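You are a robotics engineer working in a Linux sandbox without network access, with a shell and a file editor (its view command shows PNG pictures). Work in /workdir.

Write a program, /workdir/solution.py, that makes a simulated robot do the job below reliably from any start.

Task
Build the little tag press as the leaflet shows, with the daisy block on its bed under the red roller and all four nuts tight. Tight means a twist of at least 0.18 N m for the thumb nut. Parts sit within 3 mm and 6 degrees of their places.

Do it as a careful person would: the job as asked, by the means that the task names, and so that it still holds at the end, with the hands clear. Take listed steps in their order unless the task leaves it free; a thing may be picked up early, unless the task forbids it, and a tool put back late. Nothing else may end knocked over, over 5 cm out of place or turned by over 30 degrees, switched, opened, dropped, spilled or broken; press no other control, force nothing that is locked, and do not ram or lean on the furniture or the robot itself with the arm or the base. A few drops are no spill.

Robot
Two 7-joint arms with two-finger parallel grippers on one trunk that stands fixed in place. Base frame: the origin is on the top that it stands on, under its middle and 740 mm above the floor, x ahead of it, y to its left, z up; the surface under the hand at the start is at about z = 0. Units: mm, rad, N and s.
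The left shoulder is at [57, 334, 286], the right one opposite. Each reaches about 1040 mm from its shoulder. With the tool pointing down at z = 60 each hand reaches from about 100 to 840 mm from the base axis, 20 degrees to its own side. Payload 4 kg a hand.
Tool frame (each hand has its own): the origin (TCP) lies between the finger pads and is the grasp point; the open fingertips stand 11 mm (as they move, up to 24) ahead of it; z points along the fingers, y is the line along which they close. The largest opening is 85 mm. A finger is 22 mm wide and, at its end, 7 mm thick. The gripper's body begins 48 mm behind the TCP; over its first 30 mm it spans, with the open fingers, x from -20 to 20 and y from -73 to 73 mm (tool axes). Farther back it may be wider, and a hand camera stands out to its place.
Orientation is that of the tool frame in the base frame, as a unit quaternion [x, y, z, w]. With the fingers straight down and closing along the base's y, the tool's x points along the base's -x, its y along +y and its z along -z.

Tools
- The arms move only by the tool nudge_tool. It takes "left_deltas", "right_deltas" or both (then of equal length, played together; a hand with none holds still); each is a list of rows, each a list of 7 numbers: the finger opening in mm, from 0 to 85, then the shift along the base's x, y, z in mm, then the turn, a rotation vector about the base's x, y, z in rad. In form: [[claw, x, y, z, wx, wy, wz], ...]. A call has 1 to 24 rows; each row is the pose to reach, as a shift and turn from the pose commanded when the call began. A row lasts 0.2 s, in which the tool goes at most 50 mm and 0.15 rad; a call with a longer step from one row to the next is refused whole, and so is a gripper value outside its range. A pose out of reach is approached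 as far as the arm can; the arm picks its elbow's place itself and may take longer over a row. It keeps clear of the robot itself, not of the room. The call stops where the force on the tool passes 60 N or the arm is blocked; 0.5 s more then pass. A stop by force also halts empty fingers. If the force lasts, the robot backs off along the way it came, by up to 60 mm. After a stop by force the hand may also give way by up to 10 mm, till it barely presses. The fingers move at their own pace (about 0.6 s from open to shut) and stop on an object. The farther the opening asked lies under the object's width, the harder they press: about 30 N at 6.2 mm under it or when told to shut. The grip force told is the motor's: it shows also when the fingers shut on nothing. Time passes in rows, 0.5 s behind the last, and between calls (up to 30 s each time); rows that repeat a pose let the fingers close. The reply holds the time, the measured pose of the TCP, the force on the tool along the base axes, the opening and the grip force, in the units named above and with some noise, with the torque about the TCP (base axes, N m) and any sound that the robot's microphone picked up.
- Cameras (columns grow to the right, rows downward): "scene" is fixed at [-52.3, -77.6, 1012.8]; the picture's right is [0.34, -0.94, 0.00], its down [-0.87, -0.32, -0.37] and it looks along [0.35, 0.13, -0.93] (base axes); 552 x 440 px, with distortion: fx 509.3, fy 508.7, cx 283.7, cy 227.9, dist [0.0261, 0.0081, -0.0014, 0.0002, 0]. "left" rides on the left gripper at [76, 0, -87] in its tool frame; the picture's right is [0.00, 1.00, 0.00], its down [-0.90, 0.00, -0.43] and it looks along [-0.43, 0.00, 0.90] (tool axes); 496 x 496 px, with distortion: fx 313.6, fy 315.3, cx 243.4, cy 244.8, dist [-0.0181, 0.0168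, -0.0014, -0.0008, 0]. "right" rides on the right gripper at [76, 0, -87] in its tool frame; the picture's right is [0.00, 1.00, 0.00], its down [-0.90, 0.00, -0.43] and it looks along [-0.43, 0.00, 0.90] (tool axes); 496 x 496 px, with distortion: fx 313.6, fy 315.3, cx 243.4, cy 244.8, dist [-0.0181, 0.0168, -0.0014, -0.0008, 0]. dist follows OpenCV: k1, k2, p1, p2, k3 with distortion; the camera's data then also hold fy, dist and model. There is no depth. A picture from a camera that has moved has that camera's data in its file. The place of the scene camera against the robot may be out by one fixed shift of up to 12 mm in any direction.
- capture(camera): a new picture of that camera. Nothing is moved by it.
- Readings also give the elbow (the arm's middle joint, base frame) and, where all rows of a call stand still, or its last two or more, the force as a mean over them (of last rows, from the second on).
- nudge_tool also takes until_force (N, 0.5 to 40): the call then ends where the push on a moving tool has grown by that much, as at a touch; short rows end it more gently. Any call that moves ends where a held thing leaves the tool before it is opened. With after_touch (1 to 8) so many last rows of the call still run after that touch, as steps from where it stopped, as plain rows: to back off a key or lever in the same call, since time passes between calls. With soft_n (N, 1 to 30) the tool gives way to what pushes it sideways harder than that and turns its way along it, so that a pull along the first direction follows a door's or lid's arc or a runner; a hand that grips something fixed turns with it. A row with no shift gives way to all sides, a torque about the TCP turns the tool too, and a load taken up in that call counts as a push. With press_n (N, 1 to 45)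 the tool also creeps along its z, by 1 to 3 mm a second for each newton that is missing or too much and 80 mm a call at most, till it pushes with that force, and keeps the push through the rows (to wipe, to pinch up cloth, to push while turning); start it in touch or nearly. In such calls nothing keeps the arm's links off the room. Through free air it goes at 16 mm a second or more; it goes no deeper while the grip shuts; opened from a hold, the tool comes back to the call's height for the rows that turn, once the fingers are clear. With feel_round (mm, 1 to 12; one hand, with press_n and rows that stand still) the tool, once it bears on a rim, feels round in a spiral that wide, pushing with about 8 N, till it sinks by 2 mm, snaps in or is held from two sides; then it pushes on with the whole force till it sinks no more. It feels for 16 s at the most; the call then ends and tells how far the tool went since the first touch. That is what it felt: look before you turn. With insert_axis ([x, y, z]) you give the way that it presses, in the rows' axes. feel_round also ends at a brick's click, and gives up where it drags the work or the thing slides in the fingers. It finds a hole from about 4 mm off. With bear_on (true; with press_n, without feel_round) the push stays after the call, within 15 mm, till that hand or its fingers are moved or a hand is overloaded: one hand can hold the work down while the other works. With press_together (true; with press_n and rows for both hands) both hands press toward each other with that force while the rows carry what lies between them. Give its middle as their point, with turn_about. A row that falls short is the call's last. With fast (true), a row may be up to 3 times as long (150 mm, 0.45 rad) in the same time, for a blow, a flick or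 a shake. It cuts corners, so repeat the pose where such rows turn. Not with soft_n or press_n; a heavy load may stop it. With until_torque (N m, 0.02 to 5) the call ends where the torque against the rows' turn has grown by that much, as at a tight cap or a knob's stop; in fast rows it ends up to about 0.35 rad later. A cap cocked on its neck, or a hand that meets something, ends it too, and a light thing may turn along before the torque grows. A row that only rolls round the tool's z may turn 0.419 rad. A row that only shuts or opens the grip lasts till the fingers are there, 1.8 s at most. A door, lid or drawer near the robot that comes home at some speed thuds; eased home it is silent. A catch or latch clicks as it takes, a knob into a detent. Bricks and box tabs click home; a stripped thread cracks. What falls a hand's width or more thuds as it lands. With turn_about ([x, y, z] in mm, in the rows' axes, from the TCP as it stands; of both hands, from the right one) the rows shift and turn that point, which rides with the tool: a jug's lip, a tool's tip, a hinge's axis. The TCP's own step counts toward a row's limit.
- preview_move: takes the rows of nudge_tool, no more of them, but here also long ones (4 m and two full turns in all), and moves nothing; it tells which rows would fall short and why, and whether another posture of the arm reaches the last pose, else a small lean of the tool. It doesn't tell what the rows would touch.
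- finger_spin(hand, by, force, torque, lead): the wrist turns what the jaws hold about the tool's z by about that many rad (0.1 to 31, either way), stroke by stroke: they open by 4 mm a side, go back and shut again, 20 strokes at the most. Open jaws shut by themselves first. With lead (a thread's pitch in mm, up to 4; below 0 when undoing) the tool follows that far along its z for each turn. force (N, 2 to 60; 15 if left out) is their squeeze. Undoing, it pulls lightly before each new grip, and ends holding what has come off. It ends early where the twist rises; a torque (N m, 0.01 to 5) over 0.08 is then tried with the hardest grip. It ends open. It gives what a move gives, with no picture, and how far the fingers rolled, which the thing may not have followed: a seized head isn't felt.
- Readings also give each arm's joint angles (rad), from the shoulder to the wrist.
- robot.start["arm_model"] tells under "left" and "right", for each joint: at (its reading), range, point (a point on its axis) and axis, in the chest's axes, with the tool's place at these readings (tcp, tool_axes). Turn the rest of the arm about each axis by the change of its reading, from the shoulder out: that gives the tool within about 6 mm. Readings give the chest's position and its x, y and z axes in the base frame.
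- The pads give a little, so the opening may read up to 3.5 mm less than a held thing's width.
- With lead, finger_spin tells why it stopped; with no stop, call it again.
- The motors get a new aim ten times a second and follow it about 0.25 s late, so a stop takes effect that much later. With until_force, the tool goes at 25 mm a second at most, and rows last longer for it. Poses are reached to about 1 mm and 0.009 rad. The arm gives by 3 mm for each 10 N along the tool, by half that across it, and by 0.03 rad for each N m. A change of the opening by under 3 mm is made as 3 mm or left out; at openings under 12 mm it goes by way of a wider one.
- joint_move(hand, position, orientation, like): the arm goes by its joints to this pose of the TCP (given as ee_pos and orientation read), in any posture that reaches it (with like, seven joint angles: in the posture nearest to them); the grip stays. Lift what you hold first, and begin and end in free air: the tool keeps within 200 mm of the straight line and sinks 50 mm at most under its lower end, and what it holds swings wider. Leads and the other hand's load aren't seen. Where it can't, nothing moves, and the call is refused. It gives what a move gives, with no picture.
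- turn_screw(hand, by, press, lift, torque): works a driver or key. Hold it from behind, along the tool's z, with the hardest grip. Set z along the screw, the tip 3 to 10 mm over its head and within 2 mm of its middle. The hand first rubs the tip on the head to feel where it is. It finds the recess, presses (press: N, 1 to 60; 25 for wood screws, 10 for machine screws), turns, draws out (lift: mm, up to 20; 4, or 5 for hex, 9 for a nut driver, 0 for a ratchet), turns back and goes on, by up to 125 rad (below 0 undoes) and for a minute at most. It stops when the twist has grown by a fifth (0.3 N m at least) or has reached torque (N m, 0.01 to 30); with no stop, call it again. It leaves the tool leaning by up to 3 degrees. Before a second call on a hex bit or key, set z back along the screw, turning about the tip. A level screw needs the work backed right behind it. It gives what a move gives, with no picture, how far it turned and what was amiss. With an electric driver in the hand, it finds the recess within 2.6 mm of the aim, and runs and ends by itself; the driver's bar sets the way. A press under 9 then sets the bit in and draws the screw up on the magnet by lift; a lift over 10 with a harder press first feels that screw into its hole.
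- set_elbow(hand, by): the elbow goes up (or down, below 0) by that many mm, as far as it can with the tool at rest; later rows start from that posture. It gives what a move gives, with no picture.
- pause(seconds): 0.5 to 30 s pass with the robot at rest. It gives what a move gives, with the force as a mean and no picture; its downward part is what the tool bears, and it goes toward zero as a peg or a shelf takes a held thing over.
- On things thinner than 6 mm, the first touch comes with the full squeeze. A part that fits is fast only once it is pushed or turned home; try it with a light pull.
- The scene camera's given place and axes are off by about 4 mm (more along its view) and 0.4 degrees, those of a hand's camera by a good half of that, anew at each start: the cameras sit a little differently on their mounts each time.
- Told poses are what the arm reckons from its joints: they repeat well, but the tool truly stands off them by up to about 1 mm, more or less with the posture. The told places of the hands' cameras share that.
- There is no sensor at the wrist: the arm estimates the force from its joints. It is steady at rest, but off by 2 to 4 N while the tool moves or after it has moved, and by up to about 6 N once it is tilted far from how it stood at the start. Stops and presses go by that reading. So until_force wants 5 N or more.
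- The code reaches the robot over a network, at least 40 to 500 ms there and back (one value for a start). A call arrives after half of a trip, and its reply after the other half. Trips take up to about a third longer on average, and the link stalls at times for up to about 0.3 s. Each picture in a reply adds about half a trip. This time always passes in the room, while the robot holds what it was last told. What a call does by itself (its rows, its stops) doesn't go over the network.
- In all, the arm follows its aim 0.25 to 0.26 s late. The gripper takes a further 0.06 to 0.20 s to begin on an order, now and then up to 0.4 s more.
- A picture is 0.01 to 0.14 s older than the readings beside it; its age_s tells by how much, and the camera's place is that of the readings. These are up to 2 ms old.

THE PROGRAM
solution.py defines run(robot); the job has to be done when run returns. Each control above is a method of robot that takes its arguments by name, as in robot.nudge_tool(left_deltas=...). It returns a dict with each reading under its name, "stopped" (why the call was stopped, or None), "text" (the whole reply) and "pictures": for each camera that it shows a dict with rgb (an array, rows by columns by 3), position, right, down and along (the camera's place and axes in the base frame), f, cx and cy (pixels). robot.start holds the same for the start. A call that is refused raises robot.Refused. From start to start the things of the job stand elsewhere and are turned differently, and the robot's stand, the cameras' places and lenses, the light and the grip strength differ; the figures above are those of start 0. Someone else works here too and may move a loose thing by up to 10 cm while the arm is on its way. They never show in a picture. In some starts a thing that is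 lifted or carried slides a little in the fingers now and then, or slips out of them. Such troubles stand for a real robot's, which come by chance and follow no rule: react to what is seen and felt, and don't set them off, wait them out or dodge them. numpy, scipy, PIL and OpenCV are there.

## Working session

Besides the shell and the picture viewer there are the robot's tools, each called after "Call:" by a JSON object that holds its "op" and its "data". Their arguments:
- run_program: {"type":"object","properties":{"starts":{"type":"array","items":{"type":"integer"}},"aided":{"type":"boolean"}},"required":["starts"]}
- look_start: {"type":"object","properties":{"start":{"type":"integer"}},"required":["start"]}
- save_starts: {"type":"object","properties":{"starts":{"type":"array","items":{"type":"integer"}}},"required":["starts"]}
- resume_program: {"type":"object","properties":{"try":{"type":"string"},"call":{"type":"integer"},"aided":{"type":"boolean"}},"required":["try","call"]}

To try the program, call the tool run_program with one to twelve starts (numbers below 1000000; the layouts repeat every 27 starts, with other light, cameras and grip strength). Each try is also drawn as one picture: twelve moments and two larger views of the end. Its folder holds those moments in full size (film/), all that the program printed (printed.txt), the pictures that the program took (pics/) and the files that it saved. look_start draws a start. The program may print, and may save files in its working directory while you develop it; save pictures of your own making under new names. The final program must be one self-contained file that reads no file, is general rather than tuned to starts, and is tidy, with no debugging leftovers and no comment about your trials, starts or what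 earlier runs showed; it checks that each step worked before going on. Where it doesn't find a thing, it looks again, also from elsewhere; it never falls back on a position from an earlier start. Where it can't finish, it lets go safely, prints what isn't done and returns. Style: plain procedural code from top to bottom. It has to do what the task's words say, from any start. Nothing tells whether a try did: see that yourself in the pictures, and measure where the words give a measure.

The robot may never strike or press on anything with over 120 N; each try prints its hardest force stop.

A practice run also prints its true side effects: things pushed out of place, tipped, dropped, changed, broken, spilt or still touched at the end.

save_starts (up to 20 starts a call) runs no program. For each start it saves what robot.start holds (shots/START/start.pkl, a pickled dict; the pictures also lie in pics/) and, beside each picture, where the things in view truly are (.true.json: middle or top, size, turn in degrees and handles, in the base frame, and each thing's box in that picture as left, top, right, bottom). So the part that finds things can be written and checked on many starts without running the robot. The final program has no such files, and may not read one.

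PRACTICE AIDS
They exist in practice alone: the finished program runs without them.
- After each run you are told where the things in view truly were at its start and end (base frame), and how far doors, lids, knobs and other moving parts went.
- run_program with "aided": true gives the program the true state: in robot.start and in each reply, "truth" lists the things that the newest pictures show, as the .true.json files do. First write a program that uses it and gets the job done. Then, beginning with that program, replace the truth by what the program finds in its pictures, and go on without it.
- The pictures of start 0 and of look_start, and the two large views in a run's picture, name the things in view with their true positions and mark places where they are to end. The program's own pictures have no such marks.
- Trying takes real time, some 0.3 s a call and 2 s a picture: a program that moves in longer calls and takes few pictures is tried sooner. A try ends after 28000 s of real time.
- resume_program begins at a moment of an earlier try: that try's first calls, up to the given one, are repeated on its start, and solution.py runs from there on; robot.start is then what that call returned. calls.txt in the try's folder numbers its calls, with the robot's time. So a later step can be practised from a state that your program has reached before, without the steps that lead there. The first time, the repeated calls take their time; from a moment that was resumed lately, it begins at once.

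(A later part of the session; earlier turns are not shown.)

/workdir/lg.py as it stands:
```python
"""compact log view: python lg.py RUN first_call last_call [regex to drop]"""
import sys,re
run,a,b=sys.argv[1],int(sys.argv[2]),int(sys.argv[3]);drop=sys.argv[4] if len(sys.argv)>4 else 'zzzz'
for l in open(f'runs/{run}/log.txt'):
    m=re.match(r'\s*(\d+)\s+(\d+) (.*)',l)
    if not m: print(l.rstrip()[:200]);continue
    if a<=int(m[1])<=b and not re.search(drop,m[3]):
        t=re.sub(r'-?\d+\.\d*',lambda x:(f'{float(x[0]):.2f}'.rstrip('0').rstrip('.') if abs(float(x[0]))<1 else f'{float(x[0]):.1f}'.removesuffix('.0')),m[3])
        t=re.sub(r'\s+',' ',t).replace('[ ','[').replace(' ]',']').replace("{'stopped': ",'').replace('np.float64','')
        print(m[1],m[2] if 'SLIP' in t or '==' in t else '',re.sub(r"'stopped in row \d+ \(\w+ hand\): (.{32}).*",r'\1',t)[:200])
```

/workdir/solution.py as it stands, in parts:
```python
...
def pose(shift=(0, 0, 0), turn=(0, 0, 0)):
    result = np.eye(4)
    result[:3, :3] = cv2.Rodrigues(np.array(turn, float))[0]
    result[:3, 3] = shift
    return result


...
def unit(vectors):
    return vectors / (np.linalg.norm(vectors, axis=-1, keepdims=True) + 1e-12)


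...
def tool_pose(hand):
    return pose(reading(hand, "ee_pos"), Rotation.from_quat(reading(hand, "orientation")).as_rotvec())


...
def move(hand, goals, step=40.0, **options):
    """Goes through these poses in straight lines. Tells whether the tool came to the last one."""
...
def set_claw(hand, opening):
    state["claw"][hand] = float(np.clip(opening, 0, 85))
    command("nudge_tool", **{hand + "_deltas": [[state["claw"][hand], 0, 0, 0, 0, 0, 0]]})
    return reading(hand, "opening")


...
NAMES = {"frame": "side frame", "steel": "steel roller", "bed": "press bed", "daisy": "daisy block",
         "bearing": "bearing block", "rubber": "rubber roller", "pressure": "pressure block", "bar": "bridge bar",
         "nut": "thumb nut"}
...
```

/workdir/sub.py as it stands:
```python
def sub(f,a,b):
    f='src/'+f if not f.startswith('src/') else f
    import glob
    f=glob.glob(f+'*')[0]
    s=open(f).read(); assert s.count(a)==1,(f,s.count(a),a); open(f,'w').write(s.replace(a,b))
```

View /workdir/runs/031_start140/film.png

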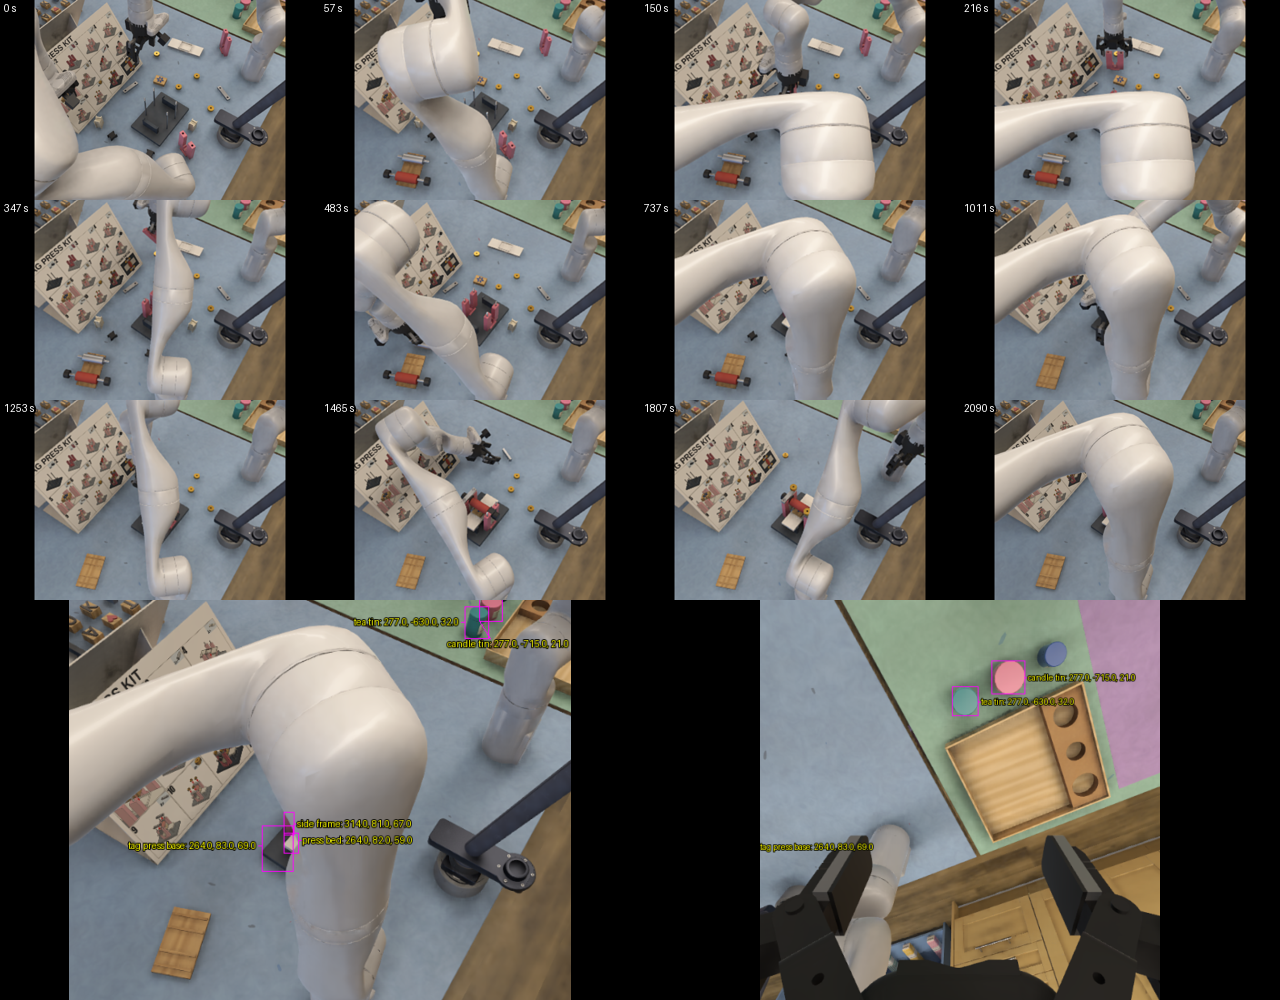

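```bash
cd /workdir && D='TRUTH|load|elbow|gauge|way |hover|clumps|press \[|gripped|at grip|mount|leaflet'; python lg.py 031_start140 0 30 "$D" | cut -c1-170; python lg.py 031_start140 455 480 "$D" | cut -c1-170; python lg.py 031_start140 738 765 "$D" | cut -c1-170; echo 145; python lg.py 031_start145 136 260 "$D" | cut -c1-170; echo 141; python lg.py 031_start141 335 375 "$D" | cut -c1-220;python lg.py 031_start141 660 690 "$D" | cut -c1-220
```

```text
23  found frame [(0.71, [228, -381, 134]), (0.67, [114, 146, 157])]
23  found rubber [(0.5, [340, 425, 27])]
23  found steel [(0.32, [363, 363, 30]), (0.2, [421, -273, 8])]
23  found bed [(0.68, [378, -295, 9])]
23  found daisy [(0.51, [370, -69, 11]), (0.3, [342, 384, 23])]
23  found bearing [(0.6, [446, 241, 113]), (0.56, [141, 54, 89])]
23  found nut [(0.69, [465, -187, 0]), (0.68, [251, -177, 0]), (0.65, [286, -80, 0]), (0.65, [123, -60, -0])]
23  found pressure [(0.57, [212, 234, 11]), (0.47, [369, 255, 76])]
23  found bar [(0.75, [453, 28, 77]), (0.58, [112, -160, 151])]
25  ######## step 1 frame cpu 29
25 116 == plan frame right 1.5 [113.8 146.1 -0 0 -0 157.3] [0 0 89.7 127.3 -127.3 0] False
30  confirm frame [1.9 4.7 -0.02 0 -0 -1.1] 0.77 0.81
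457  confirm pressure [-17.2 -11.3 -0 0 0 2.7] 0.2 -0.08
465  hunt pressure 2 [(0.58, [199, 203, -0, -0, 0, 4]), (0.48, [199, 203, 19, 6, -180, 0])]
477  identify pressure 86 [(144, 0.87, [199, 202, 0, -0, -0, 3]), (144, 0.87, [199, 202, 0, -0, -0, 3]), (144, 0.87, [199, 202, 0, -0, -0, 3])]
477 1020 == plan pressure right 43.3 [199.4 201.9 0 -0 -0 3.3] [0 3.1 27.7 122 122 -10.7] [410 140 0 0 0 0]
480  confirm pressure [-0.37 0.93 -0 -0 -0 -0.13] 0.96 0.75
742  confirm nut [0 0 0 -0 -0 0] 0 -0.2
747  hunt nut 2 [(0.08, [491, -151, 13, -76, 58, -58])]
755  identify nut 40 [(128, 0.97, [247, -177, 0, -0, 0, -52]), (67, 0.68, [248, -177, 20, -125, -126, 4]), (32, 0.61, [254, -185, 6, -74, -26, 33])]
755 1630 == plan nut left 3.9 [232.4 -100.7 0 -0 -0 88] [0 0 27.2 127.3 -127.3 0] False
763  confirm nut [-0.56 -1.4 -0 -0 -0 -0] 0.97 0.82
145
139  TEST DROP [42 -16.6 170.8 -0.45 -0.08 -87.8]
140 354 SLIPPED [333.4 128.2 170.9] None}
147  hunt steel 2 [(0.13, [60, 295, 15, -0, 0, 165]), (0.12, [45, 299, 15, 0, -0, 149])]
159  identify steel 90 [(149, 0.79, [291, 92, 42, 15, 16, -86]), (148, 0.79, [291, 92, 42, 16, 16, -86]), (146, 0.79, [291, 92, 42, 15, 16, -86])]
164  hunt steel 2 [(0.15, [36, 7, 15, -0, 0, 88]), (0.13, [56, 13, 31, -0, 0, 88])]
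172  identify steel 44 [(222, 0.84, [290, 92, 42, 15, 16, -86]), (222, 0.84, [290, 92, 42, 15, 16, -86]), (220, 0.84, [290, 92, 42, 16, 16, -86])]
177  hunt steel 2 [(0.17, [52, 16, 31, 0, -0, 120]), (0.16, [26, 13, 15, -0, 0, 119])]
191  identify steel 84 [(160, 0.81, [290, 92, 42, 15, 16, -86]), (158, 0.8, [290, 92, 42, 15, 16, -86]), (12, (0.52), [290, 76, 33, 25, 25, -88])]
191 506 == slide steel right [290.2 92.4 42.3 15.4 16.3 -85.8] [293.4 121.5 92.3 -179.1 0 18] [35 0 0]
197  move ends the force on the tool changed by
198  move ends None} [-0.31 -0.09 16.4 0.11 -0 -0.01]
198  slid [34.8 -0.52 8 0.15 0.55 0.33] [-0.3 -1.2 -1.5]
204  hunt steel 2 [(0.18, [38, 297, 31, -0, 0, 131]), (0.17, [27, 309, 31, 0, -0, 127])]
215  identify steel 92 [(147, (0.74), [301, 89, 31, 0, 0, -73]), (146, (0.74), [301, 89, 31, 0, 0, -73]), (146, (0.74), [301, 89, 31, 0, 0, -73])]
215 588 == slide steel right [300.6 89.4 30.7 0 0 -73] [299.8 92.1 69.4 -180 0 0] [24.8 -24.8 0]
221  move ends the force on the tool changed by
222  slid [24.5 20.8 -1.3 0.57 -0.23 -0.11] [-2 3.7 7.9]
223  move ends None} [0.93 4.1 5.8 -0.57 0.11 0]
228  hunt steel 2 [(0.16, [42, 16, 31, -0, 0, 118]), (0.16, [26, 8, 15, -0, 0, 102])]
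238  identify steel 92 [(198, 0.82, [309, 88, 31, -0, 0, 107]), (196, 0.82, [309, 88, 31, -0, 0, 108]), (196, 0.82, [309, 88, 31, -0, 0, 108])]
238 664 == slide steel right [308.6 88 30.7 -0 0 107.3] [309.4 85.3 69.4 0 180 0] [13.4 32.3 0]
244  move ends the force on the tool changed by
245  slid [-14.4 33.3 2.6 -0.57 -0.46 0.23] [0.9 -0.7 1.4]
255  hunt steel 2 [(0.18, [144, 673, 31, -0, -0, 172]), (0.17, [142, 695, 21, 0, -0, 161])]
141
339  confirm bearing [-0 0.94 -0.58 -0.25 0 -0] 0.7 0.47
347  move ends None, 'left hand out of reach, approached as far as the arm can': 'row 2 (row 2: joint 7 at its end (1 is at the shoulder); short by 18 mm and 0.04 rad)'} [-82.5 -69.3 -109 5.2 8.4 -43.5]
349  move ends None, 'left hand out of reach, approached as far as the arm can': 'row 1 (row 1: joint 7 at its end (1 is at the shoulder); short by 34 mm and 0 rad)'} [-93.8 -67.9 -156.5 5.1 8.4 -45.8]
351  move ends None, 'left hand out of reach, approached as far as the arm can': 'row 1 (row 1: joint 7 at its end (1 is at the shoulder); short by 37 mm and 0 rad)'} [-93.2 -68.6 -158 5.2 8.5 -45.7]
352  by the joints [0.59, 0.83, -1.2, 1.8, 1.6, 0.88, 3.1]
369  set down [0.74 0.57 2.1 -0.06 -0.46 -0.14]
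372 791 == plan bearing left 0.19 [390 -240 0 -0 -0 -90] [0 0 59.5 180 0 0] False
372  by the joints [0.5, 0.9, -0.21, 2, 1.1, -0.68, -0.21]
664  confirm nut [0.6 -1.1 -0 -0 0 0] 0.99 0.8
671  move ends None, 'right hand out of reach, approached as far as the arm can': 'row 3 (row 3: joint 1 at its end (1 is at the shoulder); short by 5 mm and 0.16 rad)'} [-0.45 -1 5.2 3.2 -8 -0.03]
671  TEST DROP [-404.4 -205.3 37.3 2.3 15 -155.2]
672 1326 SLIPPED [686.5 -201.1 37.4] None}
674  move ends None, 'right hand out of reach, approached as far as the arm can': 'row 2 (row 2: joint 1 at its end (1 is at the shoulder); short by 4 mm and 0 rad)'} [1.1 0.22 45.3 -0.27 -0.09 0.3]
687  hunt nut 2 [(0.7, [701, -243, 15, -0, 180, 0]), (0.54, [701, -245, -0, -0, 0, -0])]
```

```bash
cd /workdir && for s in 116 121 144 146; do python lg.py 031_start$s 0 9000 | grep -E '^[0-9]+ +(bed|drawn|TEST BED)' | tail -5 | cut -c1-90; echo; done; ls runs/031_start116 | grep -v state; python lg.py 031_start116 440 530 'TRUTH|elbow|gauge|way |clumps|press \[|gripped|at grip' | cut -c1-170
```

```text
934  bed [-2.5 -0.21 51.5 -0 -0.06 -0.61] 0.84
938  drawn [0.63 0.53 -0.6 -0.11 0 -0.29] 56 [-1.9 -0.6 4.1]
943  bed [-1.9 0.33 51.6 -0 -0.02 -0.14] 0.89
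947  drawn [0.7 0.65 -0.5 -0.22 0.24 -0.14] 56 [-1.5 -0.8 3.3]
952  bed [-1.7 0.31 51.6 -0.01 -0.03 -0.14] 0.86

235  bed [0.72 0.49 51.9 -0.04 -0.06 -0.31] 0.9
643  bed [0.88 0.34 51.6 -0.04 0.02 -0.12] 0.83
643  TEST BED 2.5
648  drawn [0.33 -0.56 0.1 -0.16 0 0.29] 56.1 [-1.4 -1 2.4]
653  bed [1.1 0.63 51.9 0.01 -0.04 -0.55] 0.9

909  TEST BED -14
914  drawn [-13.9 0.25 -0.5 -0.17 0.19 0.05] 56.1 [-1.2 0.5 2.9]
919  bed [-13.1 0.51 52 0.01 -0.02 0.32] 0.87
923  drawn [12.8 0.23 0 0.02 -0.26 0.07] 56.1 [1.1 -1.7 -0.7]
928  bed [-0.9 0.13 52 0 0.01 0.15] 0.84

978  TEST BED -6
984  drawn [-6.7 -0.17 0.2 -0 -0.16 -0.26] 56 [-3.4 2.1 1.5]
989  bed [-5.4 -0.26 51.8 0 -0.06 0.18] 0.86
993  drawn [5 0.48 0.3 -0.24 -0.08 -0.17] 56 [-1.9 -0.8 1.1]
998  bed [-0.42 -0.18 51.7 -0 -0.05 0.13] 0.85

calls.txt
film
film.png
log.txt
pics
printed.txt
solution.py
views.pkl
441  confirm bearing [1.7 -7.2 -0.01 0 0 2.8] 0.89 0.9
441 906 == plan bearing right 35 [123.9 219.8 -0.01 0 0 8.4] [0 -2.3 40.8 -122 122 10.7] [410 200 0 0 0 30]
444  confirm bearing [0.11 0.12 -0.01 0 -0 -0.23] 0.86 0.9
449  load bearing [0.03 -0.01 0 0.01 0.06 0.04] 0.84 [-0.19 -0.01 0.21 -0.03 0.16 -0.04] 0.85 
453  by the joints [1.1, 0.82, -0.58, 1.6, 0.58, 0.7, 3]
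456   heard thud, thud
456 932 SLIPPED [154 205.5 359.4] 'stopped (right hand): the held thing left the tool; the commanded pose is n', 'heard': 'thud, thud', 'stopped (right hand)': 'the held 
468  hunt bearing 2 [(0.45, [58, 83, 11, -40, -102, 102]), (0.39, [23, 46, 11, -85, 34, -34])]
476  identify bearing 92 [(-46, 0.41, [332, 92, 89, 109, 105, -42]), (-54, (0.11), [300, 134, 97, -2, 179, -1]), (-63, (0.37), [262, 102, 68, -83, -68, 71])]
486  identify bearing 46 [(168, 0.84, [56, 80, 11, -39, -103, 103]), (168, 0.84, [56, 81, 11, -39, -103, 103]), (166, 0.84, [56, 81, 11, -39, -103, 103])]
486 1013 == plan bearing right 94.1 [56.4 79.8 11 -39.5 -102.8 102.8] [0 -14.8 13.2 -35.2 35.2 84.9] [268.1 287.4 11 -80.9 46.7 -46.7]
488  confirm bearing [1.7 0.01 -3 0 -0.03 -0] 0.96 0.78
493  load bearing [0.76 -0.18 0 -0.03 -0.05 0] 0.13 [-0.8 0.36 11.3 0.24 8.3 -0.73] 0.37 SLID
493  put away
495  load bearing [-0.08 0.18 -0 -0.06 -0.02 0.34] 0.38 [0.41 -0.01 -0.54 0 -0 -0.01] 0.39 
497  move ends the force on the tool changed by
497  set down [-0.02 -1.1 -0.31 0.14 0.22 0.46]
500 1048 == plan bearing right 78.6 [175.2 220 11 -69.3 -69.3 69.3] [0 -13 28 -69.3 69.3 69.3] [251.9 252.6 11 -52.4 -90.7 90.7]
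503  confirm bearing [0.84 0 -3.7 -0 -0.85 0] 0.83 0.94
508  load bearing [-0.32 -0.02 0 -0.02 -0.04 -0.07] 0.33 [-0.22 0.01 7 0.08 -0.77 -0.17] 0.96 SLID
508  put away
510  load bearing [0.05 0.03 -0.01 0.04 0.01 -0.02] 0.9 [0.25 -0 -0.47 0.02 0.23 0.06] 0.92 
512  set down [-0.21 0.74 0.12 0.03 0.53 -0.07]
515 1072 == plan bearing right 82.8 [175.2 220 11 -69.3 -69.3 69.3] [0 -17.7 24.9 -61.9 61.9 73.7] [435.2 -160 11 -69.3 -69.3 69.3]
517  confirm bearing [0.6 0 0.07 -0 0.66 -0] 0.9 0.95
522  load bearing [-0.17 -0.04 0.01 0.08 0.16 0.22] 0.98 [-0.18 -0 0.21 -0 0.14 -0.02] 1 
524  load bearing [-0.02 0.04 0.01 0.05 0.11 -0.05] 0.98 [-0.14 -0.01 0.22 -0.01 0.01 -0] 0.98 
526  move ends the force on the tool changed by
526  set down [-0.59 -0.55 -0.87 -0.38 0.32 0.08]
529 1098 == plan bearing left 48 [435.2 -160 11 -69.3 -69.3 69.3] [0 -17.2 40 -94.2 94.2 49] [250 240 0 0 0 120]
```

```bash
cd /workdir && export OMP_NUM_THREADS=1 OPENBLAS_NUM_THREADS=1; cat > /tmp/e.py <<'E'
from sub import sub
sub('i_','''                set_claw(hand, 0)
                move(hand, [goal], step=2, until_force=15)
''','''                set_claw(hand, 0)
                draw(hand, (goal - start)[:3, 3])
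''')
sub('i_','''def draw_bed(bed, seat):''','''def draw(hand, shift):
    """Shifts the tool gently by this much, making up for what the arm gives."""
    aim = tool_pose(hand)[:3, 3] + shift
    for _ in range(4):
        lacking = unit(shift) * ((aim - tool_pose(hand)[:3, 3]) @ unit(shift))
        if np.linalg.norm(lacking) < 0.5 or not move(hand, [pose(lacking) @ tool_pose(hand)], step=2, until_force=15):
            return


def draw_bed(bed, seat):''')
sub('i_','''        print(f"Stopped: {reason}. Not done:", ", ".join(NAMES[kind] for kind, _ in to_do))
''','''        missing = ", ".join(NAMES[kind] for kind, _ in to_do) or "the last check of the press bed"
        print(f"Stopped: {reason}. Not done: {missing}.")
''')
sub('z_','choice([-14, -6, -2.5, 2.5, 6, 14])','choice([-4, -2.5, 2.5, 4])')
E
python /tmp/e.py; ls runs/031_start116/state* | tail -3; sed -i 's/^def test_bed():\n    if not DROP: return/XX/' src/z_dev.py; python build.py dev 'extra=DROP=1e-9'; tail -3 solution.py
```

```text
runs/031_start116/state7_574.bin
runs/031_start116/state8_637.bin
runs/031_start116/state9_665.bin
2427 lines
DROP=None
RESUME=None
DROP=1e-9
```

Call:
{"op": "run_program", "data": {"starts": [163,164,168,174,177,178,179,181,182,183,184,186]}}

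```text
start 163: the program ran to its end; ended at 2170 s after 669 calls; force stops 0; side effects: none; picture: runs/032_start163/film.png
truly, at the start (base frame, mm): tag press base middle [505.0, 305.0, 69.0], turned 180.0 degrees; side frame middle [701.0, 421.0, 50.0], turned 54.0 degrees; bearing block middle [451.0, 171.0, 25.0], turned 32.0 degrees; pressure block middle [660.0, 267.0, 9.0], turned -127.0 degrees; bridge bar middle [608.0, 460.0, 5.0], turned 19.0 degrees; side frame middle [101.0, 477.0, 50.0], turned -86.0 degrees; bearing block middle [369.0, 172.0, 25.0], turned 9.0 degrees; pressure block middle [479.0, 456.0, 9.0], turned -69.0 degrees; bridge bar middle [340.0, 317.0, 5.0], turned -132.0 degrees; steel roller middle [850.0, 269.0, 21.0], turned -152.0 degrees; rubber roller middle [910.0, 301.0, 22.0], turned -152.0 degrees; press bed middle [115.0, 204.0, 7.0], turned 176.0 degrees; daisy relief block middle [239.0, 141.0, 9.0], turned -82.0 degrees; thumb nut middle [361.0, 423.0, 8.0], turned -97.0 degrees; thumb nut middle [268.0, 260.0, 8.0], turned -99.0 degrees; thumb nut middle [20.0, 98.0, 8.0], turned -105.0 degrees
truly, at the end (base frame, mm): tag press base middle [505.0, 305.0, 69.0], turned 180.0 degrees; side frame middle [504.0, 255.0, 67.0], turned 0.0 degrees; bearing block middle [504.0, 255.0, 72.0], turned 0.0 degrees; pressure block middle [504.0, 255.0, 107.0], turned 180.0 degrees; bridge bar middle [505.0, 254.0, 122.0], turned 0.0 degrees; side frame middle [504.0, 355.0, 67.0], turned 180.0 degrees; bearing block middle [504.0, 355.0, 72.0], turned 0.0 degrees; pressure block middle [505.0, 355.0, 107.0], turned 180.0 degrees; bridge bar middle [504.0, 356.0, 122.0], turned 180.0 degrees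; steel roller middle [504.0, 304.0, 37.0], turned 180.0 degrees; rubber roller middle [504.0, 306.0, 96.0], turned 0.0 degrees; press bed middle [504.0, 305.0, 59.0], turned 0.0 degrees; daisy relief block middle [504.0, 304.0, 71.0], turned -180.0 degrees; thumb nut middle [532.0, 355.0, 134.0], turned -109.0 degrees; thumb nut middle [532.0, 255.0, 134.0], turned -113.0 degrees; thumb nut middle [478.0, 355.0, 134.0], turned -119.0 degrees
The press is built.

start 164: the program ran to its end; ended at 1915 s after 697 calls; force stops 0; side effects: none; picture: runs/032_start164/film.png
truly, at the start (base frame, mm): tag press base middle [256.0, 528.0, 69.0], turned 168.0 degrees; side frame middle [805.0, 97.0, 50.0], turned 14.0 degrees; bearing block middle [740.0, 446.0, 25.0], turned 73.0 degrees; pressure block middle [591.0, 469.0, 9.0], turned -70.0 degrees; bridge bar middle [532.0, 459.0, 5.0], turned 96.0 degrees; side frame middle [332.0, 213.0, 50.0], turned -139.0 degrees; bearing block middle [475.0, 248.0, 25.0], turned -109.0 degrees; steel roller middle [731.0, 269.0, 21.0], turned 155.0 degrees; rubber roller middle [793.0, 240.0, 22.0], turned 155.0 degrees; press bed middle [210.0, 354.0, 7.0], turned 165.0 degrees; daisy relief block middle [23.0, 244.0, 9.0], turned -93.0 degrees; thumb nut middle [558.0, 313.0, 8.0], turned 87.0 degrees; thumb nut middle [535.0, 245.0, 8.0], turned -23.0 degrees; thumb nut middle [216.0, 122.0, 8.0], turned -106.0 degrees; thumb nut middle [410.0, 363.0, 8.0], turned 0.0 degrees; leaflet middle [535.0, 33.0, 133.0], turned -178.0 degrees
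truly, at the end (base frame, mm): tag press base middle [256.0, 528.0, 69.0], turned 168.0 degrees; side frame middle [247.0, 478.0, 67.0], turned 168.0 degrees; bearing block middle [246.0, 479.0, 72.0], turned -12.0 degrees; pressure block middle [267.0, 577.0, 107.0], turned 168.0 degrees; bridge bar middle [267.0, 576.0, 122.0], turned 168.0 degrees; side frame middle [267.0, 576.0, 67.0], turned 168.0 degrees; bearing block middle [268.0, 577.0, 72.0], turned 168.0 degrees; pressure block middle [246.0, 478.0, 107.0], turned 168.0 degrees; bridge bar middle [246.0, 478.0, 122.0], turned -12.0 degrees; steel roller middle [257.0, 528.0, 37.0], turned 168.0 degrees; rubber roller middle [257.0, 529.0, 96.0], turned -12.0 degrees; press bed middle [256.0, 528.0, 59.0], turned 168.0 degrees; daisy relief block middle [256.0, 528.0, 71.0], turned 168.0 degrees; thumb nut middle [219.0, 485.0, 134.0], turned 89.0 degrees; thumb nut middle [293.0, 571.0, 134.0], turned -50.0 degrees; thumb nut middle [272.0, 473.0, 134.0], turned -162.0 degrees
The press is built.

start 168: the program ran to its end; ended at 1910 s after 633 calls; force stops 0; side effects: none; picture: runs/032_start168/film.png
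truly, at the start (base frame, mm): tag press base middle [234.0, -223.0, 69.0], turned -24.0 degrees; side frame middle [-4.0, 118.0, 50.0], turned -10.0 degrees; bearing block middle [374.0, -63.0, 25.0], turned -26.0 degrees; pressure block middle [120.0, 189.0, 9.0], turned -28.0 degrees; bridge bar middle [123.0, -85.0, 5.0], turned 98.0 degrees; side frame middle [544.0, -453.0, 50.0], turned 60.0 degrees; bearing block middle [648.0, -229.0, 25.0], turned -76.0 degrees; pressure block middle [354.0, -9.0, 9.0], turned 2.0 degrees; bridge bar middle [450.0, -335.0, 5.0], turned 134.0 degrees; steel roller middle [189.0, 7.0, 21.0], turned -44.0 degrees; rubber roller middle [140.0, 54.0, 22.0], turned -44.0 degrees; press bed middle [557.0, -212.0, 7.0], turned 55.0 degrees; daisy relief block middle [361.0, -135.0, 9.0], turned -153.0 degrees; thumb nut middle [688.0, -196.0, 8.0], turned -178.0 degrees; thumb nut middle [710.0, -427.0, 8.0], turned -111.0 degrees; thumb nut middle [435.0, -388.0, 8.0], turned -20.0 degrees
truly, at the end (base frame, mm): tag press base middle [234.0, -223.0, 69.0], turned -24.0 degrees; side frame middle [255.0, -178.0, 67.0], turned 156.0 degrees; bearing block middle [255.0, -178.0, 72.0], turned -24.0 degrees; pressure block middle [214.0, -269.0, 107.0], turned -24.0 degrees; bridge bar middle [255.0, -178.0, 122.0], turned 155.0 degrees; side frame middle [214.0, -269.0, 67.0], turned -24.0 degrees; bearing block middle [214.0, -269.0, 72.0], turned 156.0 degrees; pressure block middle [255.0, -178.0, 107.0], turned 156.0 degrees; bridge bar middle [214.0, -270.0, 122.0], turned -25.0 degrees; steel roller middle [234.0, -224.0, 37.0], turned 156.0 degrees; rubber roller middle [234.0, -224.0, 96.0], turned 156.0 degrees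; press bed middle [234.0, -223.0, 59.0], turned 155.0 degrees; daisy relief block middle [235.0, -223.0, 71.0], turned 155.0 degrees; thumb nut middle [279.0, -189.0, 134.0], turned -67.0 degrees; thumb nut middle [230.0, -167.0, 134.0], turned 20.0 degrees; thumb nut middle [238.0, -280.0, 134.0], turned 90.0 degrees
The press is built.

start 174: the program ran to its end; ended at 1933 s after 731 calls; force stops 0; side effects: none; picture: runs/032_start174/film.png
truly, at the start (base frame, mm): tag press base middle [285.0, -87.0, 69.0], turned -93.0 degrees; side frame middle [349.0, 114.0, 50.0], turned -44.0 degrees; bearing block middle [170.0, 36.0, 25.0], turned -166.0 degrees; pressure block middle [411.0, -8.0, 9.0], turned -111.0 degrees; bridge bar middle [411.0, -118.0, 5.0], turned -134.0 degrees; side frame middle [394.0, -501.0, 50.0], turned -117.0 degrees; bearing block middle [165.0, -217.0, 25.0], turned -161.0 degrees; pressure block middle [480.0, -461.0, 9.0], turned 169.0 degrees; bridge bar middle [574.0, -359.0, 5.0], turned -168.0 degrees; steel roller middle [401.0, 199.0, 21.0], turned -87.0 degrees; rubber roller middle [398.0, 267.0, 22.0], turned -87.0 degrees; press bed middle [228.0, -414.0, 7.0], turned 168.0 degrees; daisy relief block middle [406.0, -205.0, 9.0], turned -57.0 degrees; thumb nut middle [144.0, -164.0, 8.0], turned -176.0 degrees; thumb nut middle [123.0, -42.0, 8.0], turned -148.0 degrees; thumb nut middle [358.0, -333.0, 8.0], turned -60.0 degrees
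truly, at the end (base frame, mm): tag press base middle [285.0, -87.0, 69.0], turned -94.0 degrees; side frame middle [335.0, -91.0, 67.0], turned -94.0 degrees; bearing block middle [335.0, -92.0, 72.0], turned -94.0 degrees; pressure block middle [335.0, -92.0, 107.0], turned 86.0 degrees; bridge bar middle [235.0, -85.0, 122.0], turned 87.0 degrees; side frame middle [236.0, -85.0, 67.0], turned 86.0 degrees; bearing block middle [236.0, -85.0, 72.0], turned 86.0 degrees; pressure block middle [235.0, -85.0, 107.0], turned 86.0 degrees; bridge bar middle [335.0, -91.0, 122.0], turned -94.0 degrees; steel roller middle [285.0, -88.0, 37.0], turned -94.0 degrees; rubber roller middle [284.0, -88.0, 96.0], turned 86.0 degrees; press bed middle [285.0, -88.0, 59.0], turned -94.0 degrees; daisy relief block middle [286.0, -88.0, 71.0], turned -94.0 degrees; thumb nut middle [237.0, -57.0, 134.0], turned -101.0 degrees; thumb nut middle [234.0, -111.0, 134.0], turned -76.0 degrees; thumb nut middle [334.0, -117.0, 134.0], turned 40.0 degrees
The press is built.

start 177: the program ran to its end; ended at 2091 s after 795 calls; force stops 0; side effects: none; picture: runs/032_start177/film.png
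truly, at the start (base frame, mm): tag press base middle [492.0, 186.0, 69.0], turned -178.0 degrees; side frame middle [909.0, 203.0, 50.0], turned 137.0 degrees; bearing block middle [726.0, 310.0, 25.0], turned -120.0 degrees; pressure block middle [591.0, 49.0, 9.0], turned 15.0 degrees; bridge bar middle [464.0, 316.0, 5.0], turned -11.0 degrees; side frame middle [143.0, 394.0, 50.0], turned -84.0 degrees; bearing block middle [235.0, 342.0, 25.0], turned -30.0 degrees; pressure block middle [463.0, 46.0, 9.0], turned 172.0 degrees; bridge bar middle [408.0, 365.0, 5.0], turned 11.0 degrees; steel roller middle [696.0, 185.0, 21.0], turned 152.0 degrees; rubber roller middle [756.0, 153.0, 22.0], turned 152.0 degrees; press bed middle [201.0, 171.0, 7.0], turned -77.0 degrees; daisy relief block middle [27.0, 160.0, 9.0], turned -103.0 degrees; thumb nut middle [134.0, 313.0, 8.0], turned 81.0 degrees; thumb nut middle [73.0, 42.0, 8.0], turned 66.0 degrees; thumb nut middle [290.0, 107.0, 8.0], turned -52.0 degrees
truly, at the end (base frame, mm): tag press base middle [492.0, 186.0, 69.0], turned -178.0 degrees; side frame middle [489.0, 236.0, 67.0], turned 2.0 degrees; bearing block middle [494.0, 136.0, 72.0], turned -178.0 degrees; pressure block middle [494.0, 136.0, 107.0], turned 2.0 degrees; bridge bar middle [490.0, 237.0, 122.0], turned -177.0 degrees; side frame middle [494.0, 136.0, 67.0], turned -178.0 degrees; bearing block middle [490.0, 236.0, 72.0], turned -178.0 degrees; pressure block middle [490.0, 236.0, 107.0], turned -177.0 degrees; bridge bar middle [495.0, 136.0, 122.0], turned 2.0 degrees; steel roller middle [492.0, 186.0, 37.0], turned 3.0 degrees; rubber roller middle [492.0, 187.0, 96.0], turned -177.0 degrees; press bed middle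 [492.0, 186.0, 59.0], turned -178.0 degrees; daisy relief block middle [492.0, 186.0, 71.0], turned -177.0 degrees; thumb nut middle [463.0, 235.0, 134.0], turned -157.0 degrees; thumb nut middle [521.0, 137.0, 134.0], turned -88.0 degrees; thumb nut middle [517.0, 237.0, 134.0], turned -57.0 degrees
The press is built.

start 178: the program ran to its end; ended at 2289 s after 756 calls; force stops 0; side effects: none; picture: runs/032_start178/film.png
truly, at the start (base frame, mm): tag press base middle [299.0, 87.0, 69.0], turned -161.0 degrees; side frame middle [424.0, 398.0, 50.0], turned -2.0 degrees; bearing block middle [391.0, 273.0, 25.0], turned 170.0 degrees; pressure block middle [343.0, 237.0, 9.0], turned 105.0 degrees; bridge bar middle [521.0, 361.0, 5.0], turned -170.0 degrees; side frame middle [591.0, -221.0, 50.0], turned -160.0 degrees; bearing block middle [507.0, -347.0, 25.0], turned -1.0 degrees; pressure block middle [336.0, -407.0, 9.0], turned 172.0 degrees; bridge bar middle [179.0, -390.0, 5.0], turned 141.0 degrees; steel roller middle [277.0, 350.0, 21.0], turned -89.0 degrees; rubber roller middle [276.0, 418.0, 22.0], turned -89.0 degrees; press bed middle [311.0, -271.0, 7.0], turned 59.0 degrees; daisy relief block middle [449.0, -211.0, 9.0], turned 168.0 degrees; thumb nut middle [106.0, -210.0, 8.0], turned -33.0 degrees; thumb nut middle [354.0, -462.0, 8.0], turned -87.0 degrees; thumb nut middle [365.0, -45.0, 8.0], turned -96.0 degrees
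truly, at the end (base frame, mm): tag press base middle [299.0, 87.0, 69.0], turned -161.0 degrees; side frame middle [315.0, 40.0, 67.0], turned 19.0 degrees; pressure block middle [315.0, 40.0, 107.0], turned 19.0 degrees; bridge bar middle [283.0, 134.0, 122.0], turned -161.0 degrees; side frame middle [283.0, 134.0, 67.0], turned 19.0 degrees; bearing block middle [282.0, 134.0, 72.0], turned 19.0 degrees; pressure block middle [283.0, 135.0, 107.0], turned 19.0 degrees; bridge bar middle [316.0, 40.0, 122.0], turned 19.0 degrees; steel roller middle [299.0, 87.0, 37.0], turned 19.0 degrees; rubber roller middle [299.0, 86.0, 96.0], turned -161.0 degrees; press bed middle [299.0, 87.0, 59.0], turned 19.0 degrees; daisy relief block middle [300.0, 87.0, 71.0], turned -161.0 degrees; thumb nut middle [341.0, 48.0, 134.0], turned 112.0 degrees; thumb nut middle [289.0, 31.0, 134.0], turned -116.0 degrees; thumb nut middle [308.0, 143.0, 134.0], turned 124.0 degrees; tea tin middle [277.0, -680.0, 32.0], turned -90.0 degrees
The press is built.

start 179: the program ran to its end; ended at 1606 s after 568 calls; force stops 0; side effects: none; picture: runs/032_start179/film.png
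truly, at the start (base frame, mm): tag press base middle [222.0, -18.0, 69.0], turned 9.0 degrees; side frame middle [111.0, 235.0, 50.0], turned 162.0 degrees; bearing block middle [375.0, -45.0, 25.0], turned 63.0 degrees; pressure block middle [528.0, 314.0, 9.0], turned -90.0 degrees; bridge bar middle [341.0, 108.0, 5.0], turned 166.0 degrees; side frame middle [360.0, -195.0, 50.0], turned -113.0 degrees; bearing block middle [480.0, -323.0, 25.0], turned 30.0 degrees; pressure block middle [201.0, -438.0, 9.0], turned 96.0 degrees; bridge bar middle [436.0, -29.0, 5.0], turned -82.0 degrees; steel roller middle [365.0, 277.0, 21.0], turned -90.0 degrees; rubber roller middle [365.0, 345.0, 22.0], turned -90.0 degrees; press bed middle [347.0, -331.0, 7.0], turned -92.0 degrees; daisy relief block middle [288.0, -156.0, 9.0], turned 172.0 degrees; thumb nut middle [145.0, -155.0, 8.0], turned -127.0 degrees; thumb nut middle [397.0, -112.0, 8.0], turned -43.0 degrees; thumb nut middle [272.0, -276.0, 8.0], turned 55.0 degrees
truly, at the end (base frame, mm): tag press base middle [222.0, -18.0, 69.0], turned 9.0 degrees; side frame middle [214.0, 31.0, 67.0], turned 9.0 degrees; bearing block middle [229.0, -67.0, 72.0], turned 9.0 degrees; pressure block middle [230.0, -68.0, 107.0], turned -170.0 degrees; bridge bar middle [214.0, 31.0, 122.0], turned -171.0 degrees; side frame middle [230.0, -67.0, 67.0], turned -171.0 degrees; bearing block middle [214.0, 31.0, 72.0], turned -171.0 degrees; pressure block middle [214.0, 31.0, 107.0], turned -171.0 degrees; bridge bar middle [230.0, -68.0, 122.0], turned -171.0 degrees; steel roller middle [222.0, -19.0, 37.0], turned 9.0 degrees; rubber roller middle [222.0, -19.0, 96.0], turned -171.0 degrees; press bed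 middle [222.0, -17.0, 59.0], turned -171.0 degrees; daisy relief block middle [221.0, -17.0, 71.0], turned -171.0 degrees; thumb nut middle [203.0, -71.0, 134.0], turned -137.0 degrees; thumb nut middle [241.0, 36.0, 134.0], turned -18.0 degrees; thumb nut middle [256.0, -63.0, 134.0], turned 43.0 degrees
The press is built.

start 181: the program ran to its end; ended at 1817 s after 598 calls; force stops 0; side effects: none; picture: runs/032_start181/film.png
truly, at the start (base frame, mm): tag press base middle [341.0, 90.0, 69.0], turned -104.0 degrees; side frame middle [514.0, 475.0, 50.0], turned -106.0 degrees; bearing block middle [420.0, 252.0, 25.0], turned -152.0 degrees; pressure block middle [59.0, 62.0, 9.0], turned 72.0 degrees; bridge bar middle [215.0, 186.0, 5.0], turned -92.0 degrees; side frame middle [383.0, -228.0, 50.0], turned -137.0 degrees; bearing block middle [434.0, -83.0, 25.0], turned -172.0 degrees; pressure block middle [274.0, -213.0, 9.0], turned 76.0 degrees; bridge bar middle [187.0, 75.0, 5.0], turned -113.0 degrees; steel roller middle [278.0, 353.0, 21.0], turned -64.0 degrees; rubber roller middle [248.0, 414.0, 22.0], turned -64.0 degrees; press bed middle [268.0, -385.0, 7.0], turned -94.0 degrees; daisy relief block middle [281.0, -90.0, 9.0], turned 152.0 degrees; thumb nut middle [445.0, -146.0, 8.0], turned 61.0 degrees; thumb nut middle [414.0, -400.0, 8.0], turned -103.0 degrees; thumb nut middle [198.0, -155.0, 8.0], turned 79.0 degrees
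truly, at the end (base frame, mm): tag press base middle [341.0, 89.0, 69.0], turned -104.0 degrees; side frame middle [390.0, 77.0, 67.0], turned -103.0 degrees; bearing block middle [293.0, 100.0, 72.0], turned -104.0 degrees; pressure block middle [293.0, 100.0, 107.0], turned 77.0 degrees; bridge bar middle [390.0, 77.0, 122.0], turned -104.0 degrees; side frame middle [293.0, 100.0, 67.0], turned 77.0 degrees; bearing block middle [390.0, 77.0, 72.0], turned -103.0 degrees; pressure block middle [390.0, 77.0, 107.0], turned 76.0 degrees; bridge bar middle [292.0, 100.0, 122.0], turned -104.0 degrees; steel roller middle [342.0, 89.0, 37.0], turned 76.0 degrees; rubber roller middle [342.0, 88.0, 96.0], turned -104.0 degrees; press bed middle [342.0, 89.0, 59.0], turned 76.0 degrees; daisy relief block middle [341.0, 89.0, 71.0], turned -104.0 degrees; thumb nut middle [383.0, 51.0, 134.0], turned 127.0 degrees; thumb nut middle [396.0, 104.0, 134.0], turned -54.0 degrees; thumb nut middle [286.0, 75.0, 134.0], turned 113.0 degrees
The press is built.

start 182: the program ran to its end; ended at 1711 s after 569 calls; force stops 0; side effects: none; picture: runs/032_start182/film.png
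truly, at the start (base frame, mm): tag press base middle [353.0, 64.0, 69.0], turned -105.0 degrees; side frame middle [520.0, 298.0, 50.0], turned 83.0 degrees; bearing block middle [177.0, 67.0, 25.0], turned -24.0 degrees; pressure block middle [213.0, -39.0, 9.0], turned -164.0 degrees; bridge bar middle [183.0, 139.0, 5.0], turned -6.0 degrees; side frame middle [294.0, -178.0, 50.0], turned -3.0 degrees; bearing block middle [249.0, -233.0, 25.0], turned 140.0 degrees; pressure block middle [103.0, -78.0, 9.0], turned 20.0 degrees; bridge bar middle [190.0, -280.0, 5.0], turned -170.0 degrees; steel roller middle [286.0, 316.0, 21.0], turned -107.0 degrees; rubber roller middle [306.0, 381.0, 22.0], turned -107.0 degrees; press bed middle [382.0, -360.0, 7.0], turned -85.0 degrees; daisy relief block middle [499.0, -370.0, 9.0], turned -100.0 degrees; thumb nut middle [167.0, 18.0, 8.0], turned -85.0 degrees; thumb nut middle [415.0, -129.0, 8.0], turned 38.0 degrees; thumb nut middle [289.0, -458.0, 8.0], turned -171.0 degrees
truly, at the end (base frame, mm): tag press base middle [353.0, 64.0, 69.0], turned -105.0 degrees; side frame middle [306.0, 77.0, 67.0], turned -105.0 degrees; bearing block middle [403.0, 51.0, 72.0], turned -104.0 degrees; pressure block middle [403.0, 51.0, 107.0], turned -104.0 degrees; bridge bar middle [402.0, 51.0, 122.0], turned 75.0 degrees; side frame middle [402.0, 52.0, 67.0], turned 75.0 degrees; bearing block middle [306.0, 77.0, 72.0], turned -105.0 degrees; pressure block middle [306.0, 76.0, 107.0], turned 75.0 degrees; bridge bar middle [306.0, 76.0, 122.0], turned 75.0 degrees; steel roller middle [354.0, 65.0, 37.0], turned -104.0 degrees; rubber roller middle [356.0, 63.0, 96.0], turned 76.0 degrees; press bed middle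 [354.0, 64.0, 59.0], turned 76.0 degrees; daisy relief block middle [354.0, 64.0, 71.0], turned -104.0 degrees; thumb nut middle [395.0, 25.0, 134.0], turned -26.0 degrees; thumb nut middle [312.0, 103.0, 134.0], turned 100.0 degrees; thumb nut middle [409.0, 77.0, 134.0], turned -112.0 degrees
The press is built.

start 183: the program ran to its end; ended at 1909 s after 648 calls; force stops 0; side effects: none; picture: runs/032_start183/film.png
truly, at the start (base frame, mm): tag press base middle [263.0, -169.0, 69.0], turned -48.0 degrees; side frame middle [51.0, -97.0, 50.0], turned -163.0 degrees; bearing block middle [302.0, 235.0, 25.0], turned -136.0 degrees; pressure block middle [393.0, -73.0, 9.0], turned 58.0 degrees; bridge bar middle [156.0, -259.0, 5.0], turned -158.0 degrees; side frame middle [615.0, -468.0, 50.0], turned -39.0 degrees; bearing block middle [432.0, -169.0, 25.0], turned -130.0 degrees; pressure block middle [99.0, -136.0, 9.0], turned 50.0 degrees; bridge bar middle [645.0, -189.0, 5.0], turned -165.0 degrees; steel roller middle [145.0, 128.0, 21.0], turned -40.0 degrees; rubber roller middle [94.0, 172.0, 22.0], turned -40.0 degrees; press bed middle [493.0, -327.0, 7.0], turned -26.0 degrees; daisy relief block middle [291.0, -369.0, 9.0], turned 97.0 degrees; thumb nut middle [321.0, -437.0, 8.0], turned 125.0 degrees; thumb nut middle [349.0, -322.0, 8.0], turned -95.0 degrees; thumb nut middle [414.0, -222.0, 8.0], turned 159.0 degrees
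truly, at the end (base frame, mm): tag press base middle [263.0, -169.0, 69.0], turned -49.0 degrees; side frame middle [301.0, -137.0, 67.0], turned -49.0 degrees; bearing block middle [225.0, -202.0, 72.0], turned 131.0 degrees; pressure block middle [301.0, -136.0, 107.0], turned -49.0 degrees; bridge bar middle [300.0, -136.0, 122.0], turned 131.0 degrees; side frame middle [225.0, -202.0, 67.0], turned -49.0 degrees; bearing block middle [301.0, -137.0, 72.0], turned 131.0 degrees; pressure block middle [226.0, -202.0, 107.0], turned 132.0 degrees; bridge bar middle [227.0, -202.0, 122.0], turned 131.0 degrees; steel roller middle [263.0, -169.0, 37.0], turned -49.0 degrees; rubber roller middle [264.0, -169.0, 96.0], turned -49.0 degrees; press bed middle [264.0, -169.0, 59.0], turned -48.0 degrees; daisy relief block middle [264.0, -169.0, 71.0], turned -48.0 degrees; thumb nut middle [244.0, -222.0, 134.0], turned 36.0 degrees; thumb nut middle [283.0, -115.0, 134.0], turned -142.0 degrees; thumb nut middle [208.0, -182.0, 134.0], turned 13.0 degrees
The press is built.

start 184: the program ran to its end; ended at 1969 s after 739 calls; force stops 0; side effects: none; picture: runs/032_start184/film.png
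truly, at the start (base frame, mm): tag press base middle [510.0, 373.0, 69.0], turned -103.0 degrees; side frame middle [684.0, 199.0, 50.0], turned 2.0 degrees; bearing block middle [687.0, 367.0, 25.0], turned 0.0 degrees; pressure block middle [352.0, 248.0, 9.0], turned 125.0 degrees; bridge bar middle [657.0, 301.0, 5.0], turned -108.0 degrees; side frame middle [184.0, 56.0, 50.0], turned 10.0 degrees; bearing block middle [357.0, 308.0, 25.0], turned 12.0 degrees; pressure block middle [521.0, 196.0, 9.0], turned -62.0 degrees; bridge bar middle [340.0, 184.0, 5.0], turned 160.0 degrees; steel roller middle [802.0, 397.0, 21.0], turned 147.0 degrees; rubber roller middle [859.0, 360.0, 22.0], turned 147.0 degrees; press bed middle [100.0, 535.0, 7.0], turned -62.0 degrees; daisy relief block middle [221.0, 164.0, 9.0], turned -51.0 degrees; thumb nut middle [384.0, 442.0, 8.0], turned -24.0 degrees; thumb nut middle [331.0, 407.0, 8.0], turned -48.0 degrees; thumb nut middle [234.0, 253.0, 8.0], turned -79.0 degrees
truly, at the end (base frame, mm): tag press base middle [510.0, 374.0, 69.0], turned -103.0 degrees; side frame middle [559.0, 363.0, 67.0], turned 77.0 degrees; bearing block middle [461.0, 386.0, 72.0], turned 77.0 degrees; pressure block middle [462.0, 386.0, 107.0], turned 77.0 degrees; bridge bar middle [559.0, 363.0, 122.0], turned -103.0 degrees; side frame middle [462.0, 386.0, 67.0], turned 77.0 degrees; bearing block middle [559.0, 362.0, 72.0], turned 77.0 degrees; pressure block middle [559.0, 363.0, 107.0], turned -103.0 degrees; bridge bar middle [462.0, 386.0, 122.0], turned 77.0 degrees; steel roller middle [511.0, 374.0, 37.0], turned 77.0 degrees; rubber roller middle [511.0, 374.0, 96.0], turned 77.0 degrees; press bed middle [511.0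, 373.0, 59.0], turned -103.0 degrees; daisy relief block middle [511.0, 373.0, 71.0], turned -103.0 degrees; thumb nut middle [468.0, 411.0, 134.0], turned 34.0 degrees; thumb nut middle [565.0, 389.0, 134.0], turned 174.0 degrees; thumb nut middle [553.0, 336.0, 134.0], turned -19.0 degrees
The press is built.

start 186: the program ran to its end; ended at 1840 s after 569 calls; force stops 0; side effects: none; picture: runs/032_start186/film.png
truly, at the start (base frame, mm): tag press base middle [277.0, -167.0, 69.0], turned -97.0 degrees; side frame middle [356.0, 275.0, 50.0], turned -114.0 degrees; bearing block middle [212.0, 29.0, 25.0], turned 97.0 degrees; pressure block middle [405.0, -24.0, 9.0], turned -1.0 degrees; bridge bar middle [515.0, 79.0, 5.0], turned -46.0 degrees; side frame middle [551.0, -624.0, 50.0], turned -103.0 degrees; bearing block middle [255.0, -529.0, 25.0], turned -177.0 degrees; pressure block middle [402.0, -119.0, 9.0], turned -102.0 degrees; bridge bar middle [260.0, -383.0, 5.0], turned 77.0 degrees; steel roller middle [320.0, 62.0, 21.0], turned -77.0 degrees; rubber roller middle [304.0, 128.0, 22.0], turned -77.0 degrees; press bed middle [402.0, -599.0, 7.0], turned -11.0 degrees; daisy relief block middle [136.0, -603.0, 9.0], turned -117.0 degrees; thumb nut middle [99.0, -202.0, 8.0], turned 24.0 degrees; thumb nut middle [188.0, -414.0, 8.0], turned 132.0 degrees; thumb nut middle [360.0, -423.0, 8.0], turned 19.0 degrees
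truly, at the end (base frame, mm): tag press base middle [277.0, -167.0, 69.0], turned -97.0 degrees; side frame middle [228.0, -161.0, 67.0], turned -97.0 degrees; bearing block middle [327.0, -174.0, 72.0], turned 83.0 degrees; pressure block middle [327.0, -173.0, 107.0], turned -97.0 degrees; bridge bar middle [328.0, -173.0, 122.0], turned 83.0 degrees; side frame middle [327.0, -174.0, 67.0], turned -97.0 degrees; bearing block middle [227.0, -161.0, 72.0], turned -97.0 degrees; pressure block middle [227.0, -162.0, 107.0], turned -97.0 degrees; bridge bar middle [228.0, -162.0, 122.0], turned -97.0 degrees; steel roller middle [278.0, -168.0, 37.0], turned 83.0 degrees; rubber roller middle [277.0, -168.0, 96.0], turned 83.0 degrees; press bed middle [278.0, -168.0, 59.0], turned 83.0 degrees; daisy relief block middle [277.0, -167.0, 71.0], turned -97.0 degrees; thumb nut middle [231.0, -134.0, 134.0], turned 97.0 degrees; thumb nut middle [224.0, -188.0, 134.0], turned -156.0 degrees; thumb nut middle [324.0, -200.0, 134.0], turned 120.0 degrees
The press is built.
```

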